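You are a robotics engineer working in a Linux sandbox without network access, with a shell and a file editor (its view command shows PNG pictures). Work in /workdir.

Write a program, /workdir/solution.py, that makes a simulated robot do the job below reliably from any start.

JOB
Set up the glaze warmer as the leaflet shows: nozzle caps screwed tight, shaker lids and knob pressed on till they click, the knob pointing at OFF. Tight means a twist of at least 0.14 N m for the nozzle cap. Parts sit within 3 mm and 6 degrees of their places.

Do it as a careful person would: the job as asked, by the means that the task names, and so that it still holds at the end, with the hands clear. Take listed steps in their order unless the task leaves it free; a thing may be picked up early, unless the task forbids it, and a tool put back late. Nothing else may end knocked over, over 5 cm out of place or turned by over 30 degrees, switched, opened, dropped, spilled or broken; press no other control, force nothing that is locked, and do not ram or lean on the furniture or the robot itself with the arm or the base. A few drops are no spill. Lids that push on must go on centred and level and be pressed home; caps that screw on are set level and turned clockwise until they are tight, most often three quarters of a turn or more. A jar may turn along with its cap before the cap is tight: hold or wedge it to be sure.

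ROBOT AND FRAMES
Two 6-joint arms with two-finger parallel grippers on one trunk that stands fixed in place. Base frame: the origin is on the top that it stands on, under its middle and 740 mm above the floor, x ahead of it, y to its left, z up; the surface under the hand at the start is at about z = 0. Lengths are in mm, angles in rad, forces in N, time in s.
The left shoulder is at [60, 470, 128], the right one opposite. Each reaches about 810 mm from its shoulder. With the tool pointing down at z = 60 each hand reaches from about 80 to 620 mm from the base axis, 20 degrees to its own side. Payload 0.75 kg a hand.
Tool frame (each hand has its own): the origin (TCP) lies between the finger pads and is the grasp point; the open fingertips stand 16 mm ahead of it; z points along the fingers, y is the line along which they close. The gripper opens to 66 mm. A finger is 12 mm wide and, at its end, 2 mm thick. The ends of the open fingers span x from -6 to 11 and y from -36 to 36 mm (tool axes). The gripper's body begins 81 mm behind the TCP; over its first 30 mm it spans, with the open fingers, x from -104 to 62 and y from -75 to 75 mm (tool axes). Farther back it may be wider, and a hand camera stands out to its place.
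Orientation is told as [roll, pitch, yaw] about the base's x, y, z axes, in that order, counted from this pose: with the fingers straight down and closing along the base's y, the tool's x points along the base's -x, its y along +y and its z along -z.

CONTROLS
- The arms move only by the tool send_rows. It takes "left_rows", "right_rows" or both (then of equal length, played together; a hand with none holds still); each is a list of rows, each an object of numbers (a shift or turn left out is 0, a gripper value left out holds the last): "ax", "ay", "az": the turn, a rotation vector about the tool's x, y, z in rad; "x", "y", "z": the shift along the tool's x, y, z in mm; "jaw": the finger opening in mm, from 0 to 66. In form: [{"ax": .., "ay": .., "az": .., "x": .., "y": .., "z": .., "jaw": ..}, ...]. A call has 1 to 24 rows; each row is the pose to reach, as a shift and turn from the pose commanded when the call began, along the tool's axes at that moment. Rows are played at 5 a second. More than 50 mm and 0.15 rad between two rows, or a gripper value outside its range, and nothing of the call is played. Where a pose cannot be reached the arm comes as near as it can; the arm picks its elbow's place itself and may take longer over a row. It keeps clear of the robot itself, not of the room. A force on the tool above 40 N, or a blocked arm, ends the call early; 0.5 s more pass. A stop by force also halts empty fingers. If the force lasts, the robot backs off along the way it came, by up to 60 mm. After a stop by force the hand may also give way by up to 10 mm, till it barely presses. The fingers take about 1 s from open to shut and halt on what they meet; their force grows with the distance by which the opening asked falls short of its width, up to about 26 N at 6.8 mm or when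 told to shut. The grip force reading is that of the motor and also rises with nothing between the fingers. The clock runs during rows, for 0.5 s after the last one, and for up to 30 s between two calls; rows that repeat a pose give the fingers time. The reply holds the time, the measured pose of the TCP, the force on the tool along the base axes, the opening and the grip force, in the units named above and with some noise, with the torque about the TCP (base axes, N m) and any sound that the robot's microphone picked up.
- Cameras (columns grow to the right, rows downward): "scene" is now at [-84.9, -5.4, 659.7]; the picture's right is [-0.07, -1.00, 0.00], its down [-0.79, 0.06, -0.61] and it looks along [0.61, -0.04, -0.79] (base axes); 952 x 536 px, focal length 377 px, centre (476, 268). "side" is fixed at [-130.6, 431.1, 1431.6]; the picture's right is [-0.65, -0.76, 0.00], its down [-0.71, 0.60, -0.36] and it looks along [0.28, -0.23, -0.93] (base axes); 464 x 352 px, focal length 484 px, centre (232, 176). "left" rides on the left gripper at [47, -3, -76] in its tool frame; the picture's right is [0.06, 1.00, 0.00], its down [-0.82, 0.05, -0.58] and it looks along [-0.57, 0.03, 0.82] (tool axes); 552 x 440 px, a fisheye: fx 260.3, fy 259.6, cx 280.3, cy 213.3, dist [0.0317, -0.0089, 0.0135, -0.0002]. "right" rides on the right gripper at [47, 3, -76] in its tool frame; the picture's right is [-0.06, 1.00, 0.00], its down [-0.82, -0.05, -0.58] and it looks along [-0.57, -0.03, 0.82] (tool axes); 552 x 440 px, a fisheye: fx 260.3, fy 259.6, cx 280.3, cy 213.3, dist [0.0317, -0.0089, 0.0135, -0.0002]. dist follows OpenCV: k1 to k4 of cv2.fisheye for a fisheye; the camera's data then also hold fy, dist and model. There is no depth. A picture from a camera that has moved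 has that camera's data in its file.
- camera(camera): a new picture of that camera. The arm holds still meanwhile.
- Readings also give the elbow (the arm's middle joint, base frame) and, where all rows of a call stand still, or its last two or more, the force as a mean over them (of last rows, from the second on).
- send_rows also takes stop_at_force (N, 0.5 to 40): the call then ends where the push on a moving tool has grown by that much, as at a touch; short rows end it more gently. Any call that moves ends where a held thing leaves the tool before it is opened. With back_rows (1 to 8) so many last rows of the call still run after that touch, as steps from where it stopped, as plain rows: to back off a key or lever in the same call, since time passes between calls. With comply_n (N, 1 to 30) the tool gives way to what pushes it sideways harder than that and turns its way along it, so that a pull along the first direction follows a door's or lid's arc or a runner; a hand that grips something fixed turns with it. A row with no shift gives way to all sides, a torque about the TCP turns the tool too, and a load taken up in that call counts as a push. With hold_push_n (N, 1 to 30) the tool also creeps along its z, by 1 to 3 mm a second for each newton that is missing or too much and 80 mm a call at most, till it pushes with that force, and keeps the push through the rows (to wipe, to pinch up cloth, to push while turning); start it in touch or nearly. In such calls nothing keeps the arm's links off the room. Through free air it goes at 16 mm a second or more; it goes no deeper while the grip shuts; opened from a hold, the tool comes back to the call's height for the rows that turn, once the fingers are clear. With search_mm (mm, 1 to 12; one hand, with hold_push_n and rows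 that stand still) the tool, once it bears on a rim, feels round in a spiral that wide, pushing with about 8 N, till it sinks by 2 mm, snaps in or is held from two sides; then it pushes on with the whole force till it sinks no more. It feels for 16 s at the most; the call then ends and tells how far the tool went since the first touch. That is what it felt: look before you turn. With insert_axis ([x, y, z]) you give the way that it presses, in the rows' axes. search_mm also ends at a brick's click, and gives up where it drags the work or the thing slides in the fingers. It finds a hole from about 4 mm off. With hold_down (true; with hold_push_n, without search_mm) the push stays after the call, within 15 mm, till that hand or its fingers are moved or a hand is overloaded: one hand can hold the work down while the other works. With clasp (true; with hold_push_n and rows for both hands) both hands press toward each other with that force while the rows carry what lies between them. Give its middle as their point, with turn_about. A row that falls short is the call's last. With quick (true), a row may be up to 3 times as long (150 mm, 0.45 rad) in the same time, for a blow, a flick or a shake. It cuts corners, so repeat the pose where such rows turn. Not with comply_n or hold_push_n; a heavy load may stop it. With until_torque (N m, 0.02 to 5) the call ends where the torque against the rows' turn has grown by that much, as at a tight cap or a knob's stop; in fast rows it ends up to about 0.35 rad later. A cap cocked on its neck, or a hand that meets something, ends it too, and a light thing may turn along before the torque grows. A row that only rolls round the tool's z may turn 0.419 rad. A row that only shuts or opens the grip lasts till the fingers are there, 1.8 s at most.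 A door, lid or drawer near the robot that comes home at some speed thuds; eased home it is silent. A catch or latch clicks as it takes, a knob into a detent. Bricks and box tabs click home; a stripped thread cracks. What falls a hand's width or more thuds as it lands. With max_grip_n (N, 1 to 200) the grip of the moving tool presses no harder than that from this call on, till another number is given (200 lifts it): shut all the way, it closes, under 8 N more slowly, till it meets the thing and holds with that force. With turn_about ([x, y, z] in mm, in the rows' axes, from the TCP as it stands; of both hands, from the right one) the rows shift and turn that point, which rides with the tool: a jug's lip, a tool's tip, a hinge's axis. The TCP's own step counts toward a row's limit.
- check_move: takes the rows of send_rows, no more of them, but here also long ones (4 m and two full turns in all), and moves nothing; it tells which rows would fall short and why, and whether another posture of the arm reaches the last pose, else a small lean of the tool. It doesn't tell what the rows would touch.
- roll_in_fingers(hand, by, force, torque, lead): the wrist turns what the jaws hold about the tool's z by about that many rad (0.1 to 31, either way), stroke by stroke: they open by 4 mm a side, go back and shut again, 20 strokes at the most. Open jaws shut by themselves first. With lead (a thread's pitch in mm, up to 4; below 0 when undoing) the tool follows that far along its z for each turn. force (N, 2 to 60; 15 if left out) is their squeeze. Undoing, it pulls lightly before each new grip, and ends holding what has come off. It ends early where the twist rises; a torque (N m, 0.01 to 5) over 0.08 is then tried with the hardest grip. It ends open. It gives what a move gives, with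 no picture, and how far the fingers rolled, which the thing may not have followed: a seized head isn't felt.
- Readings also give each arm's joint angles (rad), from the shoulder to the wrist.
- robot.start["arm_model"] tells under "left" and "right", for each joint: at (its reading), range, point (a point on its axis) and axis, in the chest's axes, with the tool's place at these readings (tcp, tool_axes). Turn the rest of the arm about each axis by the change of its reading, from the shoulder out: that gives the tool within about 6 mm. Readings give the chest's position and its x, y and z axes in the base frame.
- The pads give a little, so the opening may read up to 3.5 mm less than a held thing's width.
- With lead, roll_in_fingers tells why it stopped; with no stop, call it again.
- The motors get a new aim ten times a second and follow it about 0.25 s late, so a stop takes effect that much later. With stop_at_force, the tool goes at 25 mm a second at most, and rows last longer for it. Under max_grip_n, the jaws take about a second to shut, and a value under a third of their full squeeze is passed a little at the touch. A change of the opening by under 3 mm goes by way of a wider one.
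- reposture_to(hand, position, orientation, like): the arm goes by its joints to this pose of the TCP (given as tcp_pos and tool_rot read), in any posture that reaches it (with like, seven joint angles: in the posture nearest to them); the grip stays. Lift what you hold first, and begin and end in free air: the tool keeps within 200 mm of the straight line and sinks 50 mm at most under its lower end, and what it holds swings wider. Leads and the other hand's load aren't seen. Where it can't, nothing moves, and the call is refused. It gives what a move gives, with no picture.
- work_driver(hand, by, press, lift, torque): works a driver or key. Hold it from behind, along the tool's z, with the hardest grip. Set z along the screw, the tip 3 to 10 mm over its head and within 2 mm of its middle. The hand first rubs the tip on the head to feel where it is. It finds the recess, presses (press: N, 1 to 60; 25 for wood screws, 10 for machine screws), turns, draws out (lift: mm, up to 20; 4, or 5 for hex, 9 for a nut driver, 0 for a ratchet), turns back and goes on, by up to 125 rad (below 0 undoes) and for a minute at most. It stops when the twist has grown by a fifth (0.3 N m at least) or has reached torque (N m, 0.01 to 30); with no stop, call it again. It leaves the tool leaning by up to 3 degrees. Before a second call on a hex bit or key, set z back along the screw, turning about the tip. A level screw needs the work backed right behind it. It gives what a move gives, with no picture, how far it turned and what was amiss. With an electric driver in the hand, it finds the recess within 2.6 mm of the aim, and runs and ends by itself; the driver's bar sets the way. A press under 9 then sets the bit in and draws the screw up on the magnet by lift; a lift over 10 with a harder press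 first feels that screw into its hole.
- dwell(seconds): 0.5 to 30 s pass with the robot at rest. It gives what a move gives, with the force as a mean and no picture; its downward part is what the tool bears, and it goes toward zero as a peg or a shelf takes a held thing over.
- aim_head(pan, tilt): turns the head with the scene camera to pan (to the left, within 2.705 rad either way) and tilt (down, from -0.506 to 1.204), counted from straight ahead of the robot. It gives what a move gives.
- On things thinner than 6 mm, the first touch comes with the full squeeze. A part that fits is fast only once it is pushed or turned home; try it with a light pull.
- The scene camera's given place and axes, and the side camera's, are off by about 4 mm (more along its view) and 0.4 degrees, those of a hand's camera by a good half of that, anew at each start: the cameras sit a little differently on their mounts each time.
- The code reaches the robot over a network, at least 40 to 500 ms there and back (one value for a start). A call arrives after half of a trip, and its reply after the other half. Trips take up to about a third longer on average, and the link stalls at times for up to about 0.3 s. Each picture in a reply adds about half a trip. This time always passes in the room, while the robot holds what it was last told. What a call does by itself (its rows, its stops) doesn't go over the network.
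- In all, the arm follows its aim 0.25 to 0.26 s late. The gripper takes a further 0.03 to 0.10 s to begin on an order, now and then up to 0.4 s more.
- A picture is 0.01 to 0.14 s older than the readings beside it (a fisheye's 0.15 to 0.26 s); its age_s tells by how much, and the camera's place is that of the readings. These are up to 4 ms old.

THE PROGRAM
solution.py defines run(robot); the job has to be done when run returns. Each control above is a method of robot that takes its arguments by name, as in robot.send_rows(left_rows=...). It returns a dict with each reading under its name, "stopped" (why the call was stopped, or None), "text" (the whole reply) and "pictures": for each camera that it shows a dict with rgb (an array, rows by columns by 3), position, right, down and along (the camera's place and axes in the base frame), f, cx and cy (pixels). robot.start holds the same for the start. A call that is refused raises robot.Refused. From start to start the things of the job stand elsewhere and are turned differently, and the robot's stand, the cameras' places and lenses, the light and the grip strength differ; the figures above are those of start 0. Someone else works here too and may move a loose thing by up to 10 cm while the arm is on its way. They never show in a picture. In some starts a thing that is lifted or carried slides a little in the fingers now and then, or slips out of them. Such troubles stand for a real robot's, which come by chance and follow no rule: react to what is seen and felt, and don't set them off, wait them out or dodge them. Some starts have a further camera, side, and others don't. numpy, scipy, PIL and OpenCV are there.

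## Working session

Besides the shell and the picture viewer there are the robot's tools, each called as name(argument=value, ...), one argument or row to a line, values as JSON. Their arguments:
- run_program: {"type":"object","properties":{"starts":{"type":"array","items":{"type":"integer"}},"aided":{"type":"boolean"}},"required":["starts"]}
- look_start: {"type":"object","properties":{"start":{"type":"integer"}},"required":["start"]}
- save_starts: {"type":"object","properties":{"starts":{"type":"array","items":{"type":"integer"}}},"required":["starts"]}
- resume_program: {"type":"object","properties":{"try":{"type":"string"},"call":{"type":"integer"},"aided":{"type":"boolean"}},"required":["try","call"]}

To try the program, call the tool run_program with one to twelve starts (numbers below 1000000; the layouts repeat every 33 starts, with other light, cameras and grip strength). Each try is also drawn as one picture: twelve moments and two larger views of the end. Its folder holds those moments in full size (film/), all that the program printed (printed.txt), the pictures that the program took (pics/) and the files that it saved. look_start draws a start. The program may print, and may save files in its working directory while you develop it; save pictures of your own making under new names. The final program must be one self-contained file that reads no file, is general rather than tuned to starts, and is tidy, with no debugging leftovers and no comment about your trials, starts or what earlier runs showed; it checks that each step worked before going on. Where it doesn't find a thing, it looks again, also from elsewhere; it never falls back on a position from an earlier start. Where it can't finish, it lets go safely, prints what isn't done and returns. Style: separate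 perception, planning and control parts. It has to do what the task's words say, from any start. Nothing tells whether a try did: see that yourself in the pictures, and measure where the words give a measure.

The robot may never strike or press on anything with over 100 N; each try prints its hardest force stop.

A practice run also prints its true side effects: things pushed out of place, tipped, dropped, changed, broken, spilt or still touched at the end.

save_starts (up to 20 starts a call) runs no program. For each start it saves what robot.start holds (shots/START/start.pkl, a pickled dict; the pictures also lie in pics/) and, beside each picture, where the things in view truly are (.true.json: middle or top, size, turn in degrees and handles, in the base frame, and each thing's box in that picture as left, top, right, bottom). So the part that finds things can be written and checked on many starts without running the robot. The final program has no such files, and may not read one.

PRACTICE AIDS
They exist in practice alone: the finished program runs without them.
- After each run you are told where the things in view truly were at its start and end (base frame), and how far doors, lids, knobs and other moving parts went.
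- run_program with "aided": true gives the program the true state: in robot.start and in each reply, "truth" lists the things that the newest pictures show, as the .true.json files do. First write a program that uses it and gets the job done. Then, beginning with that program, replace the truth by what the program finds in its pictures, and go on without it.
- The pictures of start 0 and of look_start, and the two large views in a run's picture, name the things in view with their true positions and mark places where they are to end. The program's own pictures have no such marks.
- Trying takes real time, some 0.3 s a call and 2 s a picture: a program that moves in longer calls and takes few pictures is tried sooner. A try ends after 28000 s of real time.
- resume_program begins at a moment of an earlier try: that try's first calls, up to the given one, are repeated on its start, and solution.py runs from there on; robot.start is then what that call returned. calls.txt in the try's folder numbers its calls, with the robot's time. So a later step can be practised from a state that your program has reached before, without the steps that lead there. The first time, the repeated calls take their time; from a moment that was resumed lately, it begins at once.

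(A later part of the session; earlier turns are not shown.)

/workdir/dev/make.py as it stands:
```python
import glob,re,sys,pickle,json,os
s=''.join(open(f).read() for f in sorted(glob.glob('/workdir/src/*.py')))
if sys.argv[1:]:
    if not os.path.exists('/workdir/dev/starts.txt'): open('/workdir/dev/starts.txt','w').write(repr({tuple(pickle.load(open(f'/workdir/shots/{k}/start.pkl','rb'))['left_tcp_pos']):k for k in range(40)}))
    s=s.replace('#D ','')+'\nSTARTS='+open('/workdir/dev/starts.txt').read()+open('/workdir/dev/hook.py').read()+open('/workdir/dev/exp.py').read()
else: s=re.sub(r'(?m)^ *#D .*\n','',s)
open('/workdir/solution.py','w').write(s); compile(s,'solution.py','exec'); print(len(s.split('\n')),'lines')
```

```bash
cd /workdir && cat src/i_job.py | sed -n 1,420p
```

```text
# ======================================================================================
# Control: handling parts under the hand's camera
# ======================================================================================

class Worker:
    """One arm at work: it gets about, and takes, fits, fastens and leaves parts."""
    TIGHT = 0.2             # N m
    THREAD = 4 * np.pi      # rad
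    CAP_SQUEEZE = 21        # N

    def __init__(self, arm, eyes):
        self.arm, self.hand, self.eyes, self.world = arm, arm.hand, eyes, eyes.world

    # ---- getting about

    def travel(self, joints, jaw=None):
        path = route(self.world, self.hand, joints, max(self.hand.gap, jaw or 0))
        if path is None:
            raise Setback(f"the {self.hand.name} arm finds no free way")
        #D note(' route', self.hand.name, 'gap %.1f' % Room(self.world, self.hand).least_gap(path[len(path)//4:1+3*len(path)//4], self.hand.gap).min(), 'top %.0f' % self.hand.chain.forward(path)[:, 2, 3].max())
        self.arm.move(path, jaw=jaw)

    def slide(self, *tools, **options):
        """Goes through tool poses on straight lines."""
        legs = itertools.pairwise([self.hand.tool, *tools])
        self.arm.move(*(straight(self.hand, start, end)[1:] for start, end in legs), **options)

    def steer(self, tool, pivot, tolerance, tries):
        """Brings the tool to a pose from above, till its point `pivot` is within `tolerance` sideways.
        It settles for a little less with each try."""
        hand, point = self.hand, pose(position=pivot)
        start, goal = (within_reach(hand, shifted(tool, height * Z), pivot) for height in (6, 0))
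        for attempt in range(tries):
            miss = twist_between(hand.tool @ point, hand.tool_at(goal) @ point) / (1 + 0.25 * attempt)
            #D note('  steer', miss/UN * (1 + 0.25 * attempt))
            if length(miss[3:5]) < tolerance and abs(miss[5]) < 1.5 and length(miss[:3]) < 1.5 * DEG * tolerance:
                return
            self.arm.run_up(start, goal)

    def lower(self, tool, step):
        """Goes down to a pose in steps of up to so many mm, till something holds the tool up."""
        hand = self.hand
        for joints in straight(hand, hand.tool, tool, step=step)[1:]:
            self.arm.move([joints], speed=8, free=False)
            if hand.tool[2, 3] - hand.tool_at(joints)[2, 3] > 5:
                return

    def unfold(self):
        """Leaves the starting pose upward and swings out of the head camera's view."""
        waist, *_, wrist = self.hand.joints
        self.arm.move([np.r_[waist, RAISED, wrist], np.r_[0, RAISED, 0], PARKED], jaw=FULL_GAP)

    def park(self):
        if abs(self.hand.joints - PARKED).max() > 0.1:
            self.travel(PARKED)

    def look(self, focus=()):
        self.eyes.look(self.hand, focus)
        if self.world.warmer.support < 0.3:
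            raise Setback("the warmer isn't seen where it was")
        for part in focus:
            if part.seated and part.support < 0.35:
                part.seated = False
                raise Setback(f"the {part.kind.name} isn't seen in its place")

    def views(self, targets, distance):
        """Pictures of those of the targets that this arm can get a view of."""
        pictures = []
        for target in targets:
            joints = viewpoint(self.world, self.hand, target, distance)
            if joints is not None:
                with contextlib.suppress(Setback):
                    self.travel(joints, None if self.hand.load else FULL_GAP)
                    pictures.append(self.eyes.look(self.hand))
        self.park()
        return pictures

    # ---- taking and leaving parts

    def locate(self, part):
        """The part's pose as seen now, which must be near the one expected."""
        expected = part.pose
        self.look([part])
        part.pose = nearest_spin(part.kind, part.pose, expected)
        change = twist_between(expected, part.pose)
        if not part.known or length(change[:3]) > 15 * DEG or length(change[3:]) > 12:
            raise Setback(f"the {part.kind.name} isn't where it was")
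        return part.pose

    def take(self, part, grip, force=200):
        room, tool = Room(self.world, self.hand, without=[part]), part.pose @ grip.pose
        self.travel(within_reach(self.hand, stand_off(room, tool, 65)), best_opening(room, tool, grip.width + grip.spare))
        self.slide(self.locate(part) @ grip.pose @ pose(position=-0.5 * Z), speed=20)
        self.steer(self.locate(part) @ grip.pose, PINCH, 1.4, tries=3)
        self.seize(part, grip, force)

    def seize(self, part, grip, force):
        seen = inverse(self.hand.tool) @ part.pose
        self.arm.grip(0, force)
        #D note(' gap', self.hand.gap, grip.width, grip.spare)
        if not max(grip.width - 5.5, EMPTY_GAP) < self.hand.gap < grip.width + grip.spare + 2.5:
            self.let_go(part, max(grip.width, self.hand.gap))
            raise Setback(f"the fingers missed the {part.kind.name}")
        self.hand.take_hold(part, seen)

    def let_go(self, part, width):
        """Opens the fingers round a part and draws them back."""
        room = Room(self.world, self.hand, without=[part])
        self.arm.grip(best_opening(room, self.hand.tool, width))
        self.hand.load = None
        self.slide(stand_off(room, self.hand.tool, 55), speed=20)

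    def bring(self, transfer, height):
        """Carries the load to some height above where it is to be left, and returns that pose."""
        hand, stop = self.hand, transfer.stop
        place = nearest_spin(hand.load.kind, stop.pose if stop.arrival is None else stop.arrival, transfer.release @ hand.hold)
        self.travel(within_reach(hand, shifted(place, height * Z) @ inverse(hand.hold), hand.hold[:3, 3]))
        return place

    def set_down(self, transfer):
        hand, part = self.hand, self.hand.load
        place = self.bring(transfer, 20)
        self.look()
        self.steer(shifted(place, 9 * Z) @ inverse(hand.hold), hand.hold[:3, 3], 2, tries=1)
        self.lower(shifted(hand.tool, (place[2, 3] - 1 - (hand.tool @ hand.hold)[2, 3]) * Z), 6)
        part.pose = self.world.nearest_rest(part.kind, hand.tool @ hand.hold)
        part.doubt = spread([0.1 * DEG, 0.1 * DEG, 3 * DEG], [3, 3, 0.15])
        self.let_go(part, hand.gap)
        self.look([part])

    # ---- putting parts into their seats

    def watch(self, seat):
        """The load's pose as seen now."""
        hand, before = self.hand, self.hand.seized
        self.look([] if seat.host.kind in (WARMER, INSERT) else [seat.host])
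        if hand.load.support < 0.3:
            raise Setback(f"the {seat.kind.name} isn't seen in the fingers")
        if length(twist_between(before, hand.seized)[:3]) > 10 * DEG:
            raise Setback(f"the {seat.kind.name} has slid in the fingers")
        return hand.tool @ hand.hold

    def mount(self, seat, transfer):
        """Puts the load into its seat.  A long part that is partly in goes on from there, at first."""
        like = self.hand.tool @ self.hand.hold
        gates = [gate for gate in seat.gates if seat.kind.squat or seat.tries > 3 or not seat.is_past(gate, like)]
        if gates == seat.gates:
            like = self.bring(transfer, seat.depth + 25)
        self.watch(seat)
        for gate in gates:
            self.enter(seat, gate, like)
        if seat.kind in PRESSED:
            self.press_home(seat)
        elif seat.kind is not CAP:
            self.sink(seat, like)

    def has_lodged(self, seat):
        """Whether the load has clicked on or is so deep in its seat that it had better be let go than pulled at."""
        hand = self.hand
        deep = not seat.kind.squat and seat.is_past(seat.gates[-1], hand.tool @ hand.hold)
        return deep or self.arm.drives.clicks > 0

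    def enter(self, seat, gate, like):
        """Tries the load into an opening, lightly, till it is seen inside.  Each time it aims a little more
        aside, and makes up for how the earlier strokes have strayed."""
        hand, strayed = self.hand, np.zeros(3)
        for attempt in range(8):
            aside = 0.45 * np.sqrt(attempt) * about(2, 2.4 * attempt)[0] - strayed / (attempt + 0.3)
            aim = np.r_[DEG * np.sin(1.9 * attempt) * Z, aside]
            for last in (False, True):
                poses = gate.way_in(seat.kind, twisted(seat.nearest(like), aim), hand.chain.shoulder)
                self.steer(poses[0] @ inverse(hand.hold), hand.hold[:3, 3], 0.7 if gate.across else 0.4, 6 if last else 1)
                reached = (hand.tool @ hand.hold)[:3, 3]
                if last:
                    start = pose(poses[0][:3, :3], np.r_[poses[0][:2, 3], reached[2]])
                    #D note('  aimed', twist_between(hand.tool @ hand.hold, poses[0])/UN)
                    self.slide(*(poses[1:] @ inverse(start) @ hand.tool), speed=10 if gate.across else 5, free=False)
                place = self.watch(seat)
            heights = seat.foot_heights(place) - gate.height
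            #D note(' PECK', seat.label, attempt, '%.1f %.1f' % (heights.min(), heights.max()))
            if seat.is_past(gate, place) or self.arm.drives.clicks > 0:
                return
            if not gate.across:
                strayed[:2] += np.clip(place[:2, 3] - reached[:2], -1.5, 1.5)
            self.slide(shifted(hand.tool, (8 - heights.min()) * Z), speed=8, free=False)
        raise Setback(f"the {seat.kind.name} doesn't go in")

    def sink(self, seat, like):
        """Lowers the load to the bottom of its seat.  Where it sticks, it is eased off and aimed deeper."""
        hand = self.hand
        for attempt in range(3):
            if attempt:
                self.slide(shifted(hand.tool, 4 * Z), speed=8, free=False)
            self.lower(shifted(seat.nearest(like), -1.5 * (1 + attempt) * Z) @ inverse(hand.hold), 20)
            if seat.foot_heights(self.watch(seat)).max() < 2 + seat.kind.radius / 50:
                return
        raise Setback(f"the {seat.kind.name} sticks on its way in")

    # ---- fastening

    def press_home(self, seat):
        """Presses the load on, ever harder, till it clicks.  The push is kept, lest the hand pull it off."""
        hand = self.hand
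        home = within_reach(hand, shifted(hand.tool, -seat.foot_heights(hand.tool @ hand.hold).mean() * Z))
        for force in (10, 16, 22, 28):
            self.arm.press(home, force)
            #D note(' press', force, self.arm.drives.clicks, seat.foot_heights(hand.tool @ hand.hold).mean().round(1), DEV.last[hand.name + '_force'])
            if self.arm.drives.clicks > 0:
                return
        raise Setback(f"the {seat.label} doesn't click")

    def screw(self, seat, grip):
        """Turns the held cap clockwise till it has run down its thread and binds under two grips in a row.
        If it binds at the very start, it may be cocked and is turned back first."""
        twists, bound_at = [], -np.inf
        for _ in range(28):
            self.watch(seat)
            path, angle = self.round_cap(seat, 1.5)
            if angle < 0.2:
                self.wind_back(grip, 5.6)
            elif self.binds(seat, path, twists):
                if self.THREAD < seat.turned < bound_at + 1:
                    #D note(' TIGHT %.2f %.2f' % (seat.turned, self.hand.twist))
                    return
                if seat.turned > np.pi:
                    bound_at = seat.turned
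                    self.wind_back(grip, 1.5)
                else:
                    path, angle = self.round_cap(seat, -1.5)
                    self.arm.move(path, speed=30, free=False)
                    seat.turned += angle
        raise Setback(f"the {seat.label} doesn't get tight")

    def round_cap(self, seat, angle):
        """Postures that turn the held cap about its bottle's neck, and the angle that they cover."""
        hand, place, cap = self.hand, seat.pose, self.hand.tool @ self.hand.hold
        upright = shifted(nearest_spin(CAP, place, cap), (cap[2, 3] - place[2, 3]) * Z)
        return turning(hand, upright @ inverse(hand.hold), place[:3, 3], angle, sink=1.4 * max(angle, 0))

    def binds(self, seat, path, twists):
        """Turns along a path in short strokes, till the twist exceeds the earlier ones by a tight cap's."""
        hand, path = self.hand, path[1:]
        while len(path):
            before, (stroke, path) = hand.tool, np.split(path, [2 if seat.turned > self.THREAD - 0.4 else 4])
            self.arm.move(stroke, speed=30, free=False)
            seat.turned -= twist_between(before, hand.tool)[2]
            twists.append(hand.twist)
            #D note(' TURN %.2f %.2f gap %.1f h %.1f' % (seat.turned, hand.twist, hand.gap, seat.foot_heights(hand.tool @ hand.hold).mean()))
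            if hand.twist > self.TIGHT + np.clip(np.median(twists), 0.06, 0.15):
                return True
        return False

    def wind_back(self, grip, angle):
        """Opens the fingers, turns the wrist back round the cap, and grips it anew."""
        hand, cap = self.hand, self.hand.load
        cap.pose, cap.doubt, cap.seated = hand.tool @ hand.hold, snug(CAP), True
        path, _ = turning(hand, shifted(hand.tool, 2 * Z), cap.pose[:3, 3], -angle)
        self.arm.grip(grip.width + 18)
        hand.load = None
        self.arm.move(path)
        like = hand.tool @ inverse(grip.pose)
        self.steer(nearest_spin(CAP, self.locate(cap), like) @ grip.pose, PINCH, 0.9, tries=4)
        self.seize(cap, grip, self.CAP_SQUEEZE)


# ======================================================================================
# The job
# ======================================================================================

class Job:
    """Works through the leaflet's steps."""
    TRIES = 9

    def __init__(self, robot):
        self.world = World(robot.start)
        self.drives = Drives(robot, self.world)
        self.eyes = Eyes(self.drives.call, self.world)
        self.workers = {hand: Worker(arm, self.eyes) for hand, arm in self.drives.arms.items()}
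        self.seats = seats_of(self.world)

    def overview(self):
        for worker in self.workers.values():
            worker.park()
        for pan, tilt in ((0.0, 1.02), (0.25, 0.9), (-0.25, 0.9)):
            self.drives.call("aim_head", pan=pan, tilt=tilt)
            picture = self.eyes.overview()
            if picture:
                return picture
        raise Setback("the warmer isn't to be seen")

    def survey(self, scatter=0):
        """Looks over the whole table with all cameras for the parts that are missing or doubtful."""
        pictures = [self.overview()]
        for hand, worker in self.workers.items():
            side = [1, -hand.chain.sense, 1]
            targets = np.r_[carry(self.world.warmer.pose, np.multiply([(-60, 140, 0), (140, 170, 0), (170, 400, 0)], side)),
                            np.multiply([(210, 380, 0)], side)]
            pictures += worker.views(targets + scatter * RANDOM.normal(size=targets.shape) * [1, 1, 0], 330)
        for part in self.world.standing():
            part.known = part.seated or not part.support < 0.68
        self.eyes.search(pictures, self.world.parts)
        #D for p in self.world.parts: note('found', p.kind.name, p.known, p.centre, '%.0f %.2f' % (tilt_of(p.pose)/DEG, p.support))

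    def find(self, kind):
        """A loose part of this kind.  If none is known, it is sought where it was last seen, then everywhere."""
        parts = [part for part in self.world.parts if part.kind is kind and all(seat.part is not part for seat in self.seats)]
        if not any(part.known for part in parts):
            place, pictures = parts[0].centre * [1, 1, 0], [self.overview()]
            for hand, worker in self.workers.items():
                if 150 < length(place - hand.chain.shoulder) < 620 and place[0] > 50:
                    pictures += worker.views([place], 280)
            self.eyes.search(pictures, parts, place, 250)
        if not any(part.known for part in parts):
            self.survey(scatter=40)
        part = max(parts, key=lambda part: (self.world.holder(part) is not None, part.known, part.centre[1]))
        if not part.known:
            raise Setback(f"the {kind.name} isn't to be seen")
        return part

    def inspect(self, seat):
        """Looks whether a part that was last seen at a seat sits in it."""
        middle = carry(seat.pose, seat.kind.centre)
        for part, (hand, worker) in itertools.product(self.world.parts, self.workers.items()):
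            near = length((part.centre - middle)[:2]) < 25
            if part.kind is seat.kind and near and not (seat.part or self.world.holder(part)):
                joints = viewpoint(self.world, hand, middle, 170 + seat.kind.radius / 2)
                if joints is not None:
                    self.workers[self.world.other(hand)].park()
                    worker.travel(joints, FULL_GAP)
                    self.confirm(hand, seat, part)

    def confirm(self, hand, seat, part):
        """Gives the seat its part if the hand's camera sees it there.  A cap that isn't there may ride on
        a bottle that leans; then the bottle has to be put right first."""
        in_place = seat.home, True, True
        part.pose, part.known, part.seated = in_place
        seat.part = part if self.eyes.confirm(hand, part) else None
        #D note('SEATED' if seat.part else 'NOT SEATED', seat.label)
        if seat.part is None and seat.kind is CAP and not (seat.host.seated and self.eyes.confirm(hand, seat.host)):
            part.pose, part.known, part.seated = in_place
            raise Setback(f"the {seat.host.kind.name} doesn't stand upright in its well")

    def fetch(self, part, seat):
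        """Has a part in one hand so that it can go to the seat, after what stop-overs that takes."""
        goal = seat.stop()
        for _ in range(5):
            planner, held = Planner(self.world, part, whim=max(seat.tries - 2, 0)), self.world.holder(part)
            transfer = planner.onward(goal) if held else planner.transfer(goal)
            if transfer is None:
                break
            #D note('PLAN', part.kind.name, transfer.hand.name, 'final' if transfer.stop is goal else transfer.stop.pose[:3, 3], 'cost %.1f' % transfer.cost, 'lean %.0f %.0f' % (180-tilt_of(part.pose @ transfer.grip.pose)/DEG, 180-tilt_of(transfer.release)/DEG), part.centre)
            self.workers[self.world.other(transfer.hand)].park()
            if not held:
                self.workers[transfer.hand].take(part, transfer.grip)
            if transfer.stop is goal:
                return transfer
            self.workers[transfer.hand].set_down(transfer)
            if not part.known:
                raise Setback(f"the {part.kind.name} isn't where it was set down")
        part.known = self.world.holder(part) is not None
        raise Setback(f"there is no way to bring the {part.kind.name}")

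    def fill(self, seat):
        transfer = self.fetch(self.find(seat.kind), seat)
        worker = self.workers[transfer.hand]
        self.drives.clicks, seat.fast, seat.turned = 0, False, 0.0
        try:
            worker.mount(seat, transfer)
        except Setback:
            #D note('PRINT in mount', traceback.format_exc().splitlines()[-1][:130])
            if not worker.has_lodged(seat):
                raise
        self.leave(worker, seat)

    def tighten(self, seat):
        hand, grip = screwing_grip(self.world, seat.part)
        if hand is None:
            raise Setback(f"no hand can turn the {seat.label}")
        #D note('PLAN', seat.label, hand.name, 'final', 'cost 0', 'lean %.0f' % (180-tilt_of(grip.pose)/DEG))
        worker = self.workers[hand]
        self.workers[self.world.other(hand)].park()
        worker.take(seat.part, grip, worker.CAP_SQUEEZE)
        try:
            worker.screw(seat, grip)
            seat.fast = True
        finally:
            if hand.load:
                self.leave(worker, seat)

    def leave(self, worker, seat):
        """Lets go of a part in its seat and checks that it sits there."""
        hand, part = worker.hand, worker.hand.load
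        if seat.kind is CAP:
            seat.sunk = np.clip(-seat.foot_heights(hand.tool @ hand.hold).mean(), 0, 6)
        part.pose = seat.home
        self.persist(functools.partial(worker.let_go, part, hand.gap), 3)
        seat.fast |= seat.kind in PRESSED and self.drives.clicks > 0
        self.confirm(hand, seat, part)
        if seat.part is None:
            raise Setback(f"the {seat.label} doesn't sit in its place")

    def complete(self, seat):
        """Takes a seat from whatever state it is in to done."""
        if self.world.warmer.support < 0.3:
            self.survey()
        self.put_down_loads(keep=seat.kind if seat.tries % 4 else None)
        self.inspect(seat)
        if seat.part and seat.kind in PRESSED and not seat.fast:
            seat.part.seated, seat.part = False, None
        if seat.part is None:
            self.fill(seat)
        if seat.kind is CAP and not seat.fast:
            self.tighten(seat)

    def put_down_loads(self, keep=None):
        """Sets down what the hands hold, but for a part of the kind `keep` that is well seen."""
        for hand, worker in self.workers.items():
            if hand.load and (hand.load.kind is not keep or hand.load.support < 0.3):
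```

```bash
cd /workdir && sed -n 420,480p src/i_job.py && python3 dev/make.py dev && rm -rf /tmp/src_014 && cp -r src /tmp/src_014
```

```text
            if hand.load and (hand.load.kind is not keep or hand.load.support < 0.3):
                transfer = Planner(self.world, hand.load).onward()
                if transfer is None:
                    raise Setback(f"there is no place for the {hand.load.kind.name}")
                self.workers[self.world.other(hand)].park()
                worker.set_down(transfer)

    def take_stock(self):
        """After a setback: what has left the fingers is missing, and what has left its seat is loose."""
        for hand in self.workers:
            part = hand.load
            if part and hand.gap < EMPTY_GAP:
                part.pose, part.known, hand.load = hand.tool @ hand.hold, False, None
        for seat in self.seats:
            if seat.part and not seat.part.seated:
                seat.part = None

    def persist(self, step, tries=1):
        """Takes a step, again after each setback, and tells whether it got through."""
        for _ in range(tries):
            try:
                step()
                return True
            except Setback as setback:
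                print(str(setback)[:110])
                self.take_stock()
        return False

    def next_seat(self):
        """The first seat in the leaflet's order that is still to be done and can be, or None."""
        return next((seat for seat in self.seats if not seat.done and seat.tries < self.TRIES
                     #D and wanted(seat)
                     and (seat.host is self.world.warmer or seat.host.seated)), None)

    def work(self):
        for seat in iter(self.next_seat, None):
            seat.tries += 1
            self.persist(functools.partial(self.complete, seat))

    def review(self):
        """Looks once more at each of the topmost parts, now that the work round it is done."""
        for seat in self.seats[:-1]:
            if seat.done and all(other.host is not seat.part for other in self.seats):
                seat.part, seat.tries = None, 0
                self.work()

    def run(self):
        for worker in self.workers.values():
            self.persist(worker.unfold, 2)
        if self.persist(self.survey, 2):
            self.work()
            self.review()
        self.persist(self.put_down_loads, 3)
        for worker in self.workers.values():
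            self.persist(worker.park, 3)
        undone = [seat.label for seat in self.seats if not seat.done]
        print("Not done: " + ", ".join(undone) if undone else "The glaze warmer is set up.")


def run(robot):
    Job(robot).run()
2853 lines
```

```bash
cd /workdir && cat src/h_control.py && cat dev/hook.py
```

```text
# ======================================================================================
# Control: moving an arm
# ======================================================================================

class Setback(Exception):
    """Something didn't go as planned; the step is taken up again from what can be seen."""


class Friction:
    """How far each joint's command has to lead for the joint to move: a sag under the arm's weight,
    plus or minus a dead zone.  A Kalman filter per joint follows how both differ from the usual."""
    WIDTHS = np.array([3, 17, 7, 5.5, 5, 5.5]) * 1e-3

    def __init__(self):
        self.state = np.zeros((6, 2))
        self.covariance = np.tile(np.diag([0.3, 0.2]) ** 2, (6, 1, 1))

    def lead(self, joints, directions):
        outward = np.sin(joints[1] + Chain.CRANK)
        sag = np.array([0, -13 - 19 * outward, -5, 0, -1, 0]) * 1e-3 + self.WIDTHS * self.state[:, 0]
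        return sag + directions * self.WIDTHS * ([1, 0.76 + 0.41 * outward, 1, 1, 1, 1] + self.state[:, 1])

    def forget(self, share):
        self.covariance += share * np.diag([0.25, 0.08]) ** 2

    def observe(self, joints, directions, command):
        """Learns from where the joints came to rest; a direction of 0 stands for one that is unknown."""
        surplus = command - joints - self.lead(joints, directions)
        # A nearly straight arm may bend its elbow otherwise than asked, with the tool just where it should be.
        surplus -= surplus[2] / (1 + (joints[2] / 1.15) ** 6) * np.array([0, -0.5, 1, 0, -0.5, 0])
        surplus = np.clip(surplus / self.WIDTHS, -0.7, 0.7)
        for joint in np.flatnonzero(directions):
            row = np.array([1, directions[joint]])
            gain = self.covariance[joint] @ row / (row @ self.covariance[joint] @ row + 0.13 ** 2)
            self.state[joint] = np.clip(self.state[joint] + gain * surplus[joint], [-3, -0.6], [3, 0.8])
            self.covariance[joint] -= np.outer(gain, row @ self.covariance[joint])


class Arm:
    """Drives one hand along paths of joint angles, making up for the friction of its joints."""
    STIFFNESS = np.array([43, 250, 240, 10.4, 37, 10.4])     # N m per rad
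    ROW_FIELDS = ("x", "y", "z", "ax", "ay", "az", "jaw")

    def __init__(self, drives, hand):
        self.drives, self.hand, self.chain = drives, hand, hand.chain
        self.friction = Friction()
        self.command, self.anchored = hand.joints.copy(), False

    def anchor(self):
        """Rows count from the pose last commanded; this makes that pose known again without moving the arm."""
        command = self.hand.joints + self.friction.lead(self.hand.joints, 0)
        tool = self.chain.forward(command)
        with contextlib.suppress(Setback):
            self.drives.call("reposture_to", hand=self.hand.name, position=tool[:3, 3].tolist(),
                             orientation=Rotation.from_matrix(tool[:3, :3] @ DOWN).as_euler("xyz").tolist(),
                             like=np.insert(command, 2, 0).tolist())
            self.command, self.anchored = command, True

    def send(self, commands, jaw=None, **options):
        """Plays joint commands as rows, with further rows between those that lie too far apart."""
        rows = [self.command]
        for command in np.clip(commands, self.chain.LOW - 0.03, self.chain.HIGH + 0.02):
            step = twist_between(self.chain.forward(rows[-1]), self.chain.forward(command))
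            count = int(max(length(step[3:]) / 48.5, length(step[:3]) / 0.146)) + 1
            rows += list(np.linspace(rows[-1], command, count + 1)[1:])
        for batch in np.array_split(np.array(rows[1:]), (len(rows) + 22) // 24):
            moves = inverse(self.chain.forward(self.command)) @ self.chain.forward(batch)
            values = [np.r_[move[:3, 3], turn_vector(move[:3, :3]), [] if jaw is None else [jaw]] for move in moves]
            named = [dict(zip(self.ROW_FIELDS, row.tolist())) for row in values]
            self.drives.call("send_rows", **{f"{self.hand.name}_rows": named}, **options)
            self.command = batch[-1]

    def _paced(self, path, speed):
        """Postures along a path, one for each row: gently away, at `speed` mm a row, and gently in."""
        path = finely(np.vstack(path), 0.01)
        tools = self.chain.forward(path)
        twists = np.array([twist_between(a, b) for a, b in zip(tools, tools[1:])])
        steps = np.maximum(length(twists[:, 3:]), 310 * length(twists[:, :3])) + 1e-6
        covered = np.cumsum(steps) - steps / 2
        times = np.r_[0, np.cumsum(steps / np.minimum(speed, 6 + 0.8 * np.minimum(covered, steps.sum() - covered)))]
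        rows = np.linspace(0, times[-1], int(np.ceil(times[-1])) + 1)
        return np.array([np.interp(rows, times, angles) for angles in path.T]).T

    def _leading(self, postures):
        """The commands under which the joints pass through these postures, and the way that each joint
        last turns (0 where it turns too little to tell)."""
        commands, last, run = [self.command], postures[0], np.zeros(6)
        for posture in postures[1:]:
            step = np.where(abs(posture - last) > 0.0005, posture - last, 0)
            commands.append(np.where(step, posture + self.friction.lead(posture, np.sign(step)), commands[-1]))
            last, run = last + step, np.where(step * run < 0, step, run + step)
        return commands[1:], np.sign(run) * (abs(run) > 0.004)

    def _follow(self, postures, free, **options):
        commands, directions = self._leading(postures)
        self.send(commands + commands[-1:], **options)
        self.friction.forget(0.05 + min(2 * length((postures[-1] - postures[0])[1:5]), 1))
        #D note('  mv', self.hand.name[0], len(postures), 'dq', (postures[-1]-postures[0])*1e3, 'miss', (self.hand.joints-postures[-1])*1e3, 'lead', (self.command-self.hand.joints)*1e3, ''.join('-0+'[int(d)+1] for d in directions), 'free' if free else 'touch', 'F%.0f' % length(np.array(DEV.last[self.hand.name+'_force'])))
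        if free:
            self.friction.observe(self.hand.joints, directions, self.command)
            self.anchored &= abs(self.hand.joints - postures[-1]).max() < 0.04

    def move(self, *legs, speed=44, free=True, **options):
        """Follows paths of postures, with a halt after each.  In `free` air the friction is learnt from
        how the joints end."""
        if not self.anchored:
            self.anchor()
        starts = [self.hand.joints] + [leg[-1] for leg in legs]
        self._follow(np.vstack([self._paced(path, speed) for path in zip(starts, legs)]), free, **options)

    def run_up(self, start, goal):
        """Comes to a posture with every joint in motion, which ends more exactly than a small step would."""
        if not self.anchored:
            self.anchor()
        start = goal - np.where(goal < start, -1, 1) * np.maximum(abs(goal - start), 0.005)
        self._follow([*self._paced([self.hand.joints, start], 14), start, goal], free=True)

    def press(self, joints, force):
        """Bears down in this posture on what the tool touches, with this force in N."""
        rates = self.chain.jacobian(joints, carry(self.chain.forward(joints), PINCH))[5] / 1000
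        leads = -force * rates / self.STIFFNESS
        self.send([joints + leads + self.friction.lead(joints, np.clip(leads / 0.003, -1, 1))] * 2)

    def grip(self, gap, force=200):
        self.send([self.command] * 2, gap, max_grip_n=force)
        self.friction.forget(1)


class Drives:
    """Passes calls on to the robot and keeps the hands' readings up to date.  `clicks` counts the parts
    that were heard to snap on, less those that popped off."""

    def __init__(self, robot, world):
        self.robot, self.clicks = robot, 0
        self.arms = {hand: Arm(self, hand) for hand in world.hands}

    def call(self, name, **arguments):
        try:
            reply = getattr(self.robot, name)(**arguments)
        except self.robot.Refused as refusal:
            reply = {"stopped": f"refused: {refusal}"}
        sounds = str(reply.get("heard"))
        self.clicks += sounds.count("snap") + sounds.count("click") - sounds.count("pop")
        trouble = reply["stopped"] or "out of reach" in reply["text"] and "a pose was out of reach"
        for hand, arm in self.arms.items():
            if f"{hand.name}_tcp_pos" in reply:
                hand.read(reply)
            if trouble:
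                arm.command, arm.anchored = hand.joints.copy(), False
        if trouble:
            raise Setback(trouble)
        return reply

# ---------------- development hook
import pickle,time,traceback,builtins,os
cv2.setNumThreads(1)
np.set_printoptions(precision=1,suppress=True,linewidth=250,floatmode='fixed')
UN=np.r_[DEG,DEG,DEG,1,1,1]
class DEV: log=[]; snaps=[]; clock=0; t0=time.time(); out=None; truth={}; start=None; n=0; npic=0; wait=0; job=None
def note(*a):
    if DEV.out: builtins.print(f'{DEV.n} {DEV.clock:.0f}',*a,file=DEV.out,flush=True)
def print(*a): note('PRINT',*a); builtins.print(*a)
class Proxy:
    def __init__(s,r): s.r=r; s.start=r.start; s.Refused=r.Refused
    def __getattr__(s,n):
        def f(**k):
            t=time.time(); r=getattr(s.r,n)(**k); DEV.wait+=time.time()-t; DEV.n+=1; DEV.clock=r.get('clock',DEV.clock); DEV.npic+=bool(r['pictures'])
            DEV.log.append((n,k,{**r,'pictures':{c:{a:b for a,b in d.items() if a!='rgb'} for c,d in r['pictures'].items()}})); DEV.last=r
            extra=[l for l in r['text'].split('\n') if l and not l.startswith(('clock','left_','right_','chest','head pan','taken','left joints allow','right joints allow','stops so far','hardest press','stopped in'))]
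            if extra: note('TEXT',n,' | '.join(extra))
            return r
        return f
def true_of(part):
    W=DEV.job.world; c=[t for t in DEV.last.get('truth',[]) if t['name'].split()[-1]==part.kind.name.split()[-1]]
    if not c or DEV.origin is None: return ''
    me=carry(inverse(W.warmer.pose),part.centre); t=min(c,key=lambda t:length(me+DEV.origin-t['centre']))
    return f"{part.kind.name} true {np.subtract(t['centre'],DEV.origin)} tilt {t['tilt']} yaw {t['yaw']} est-true {me+DEV.origin-t['centre']} tilt {tilt_of(part.pose)/DEG:.1f}"
_look=Eyes.look
def look(s,hand,focus=(),**k):
    p=_look(s,hand,focus,**k); W=s.world
    if hand.load: hand.load.pose=hand.tool@hand.hold
    for x in ([hand.load] if hand.load else focus): note('   pic',DEV.npic,true_of(x))
    DEV.snaps.append(dict(n=DEV.n,npic=DEV.npic,cam=hand.name,pose=p.pose,doubt=p.doubt,joints=hand.joints,gap=hand.gap,hold=hand.hold,seized=hand.seized,mount=hand.mount,warmer=W.warmer.pose,leaflet=W.leaflet.pose,load=W.parts.index(hand.load) if hand.load else None,focus=[W.parts.index(x) for x in focus],parts=[(x.pose,x.known,x.seated,x.doubt) for x in W.parts]))
    return p
Eyes.look=look
def run(robot):
    DEV.out=open('notes.txt','w'); DEV.start=STARTS.get(tuple(robot.start['left_tcp_pos']))
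    pl=[t['centre'] for t in robot.start.get('truth',[]) if t['name']=='well plate']; DEV.origin=np.array([pl[0][0]-45,pl[0][1]-285,0]) if pl else None
    DEV.log.append(('start',{},{**robot.start,'pictures':{c:{a:b for a,b in d.items() if a!='rgb'} for c,d in robot.start['pictures'].items()}}))
    try: DEV.job=Job(Proxy(robot)); DEV.job.run()
    except Exception: print(traceback.format_exc()[-900:])
    finally:
        pickle.dump((DEV.log,DEV.snaps),open('log.pkl','wb')); print(f'real {time.time()-DEV.t0:.0f} waiting {DEV.wait:.0f} calls {DEV.n} pics {DEV.npic} clock {DEV.clock}')
```

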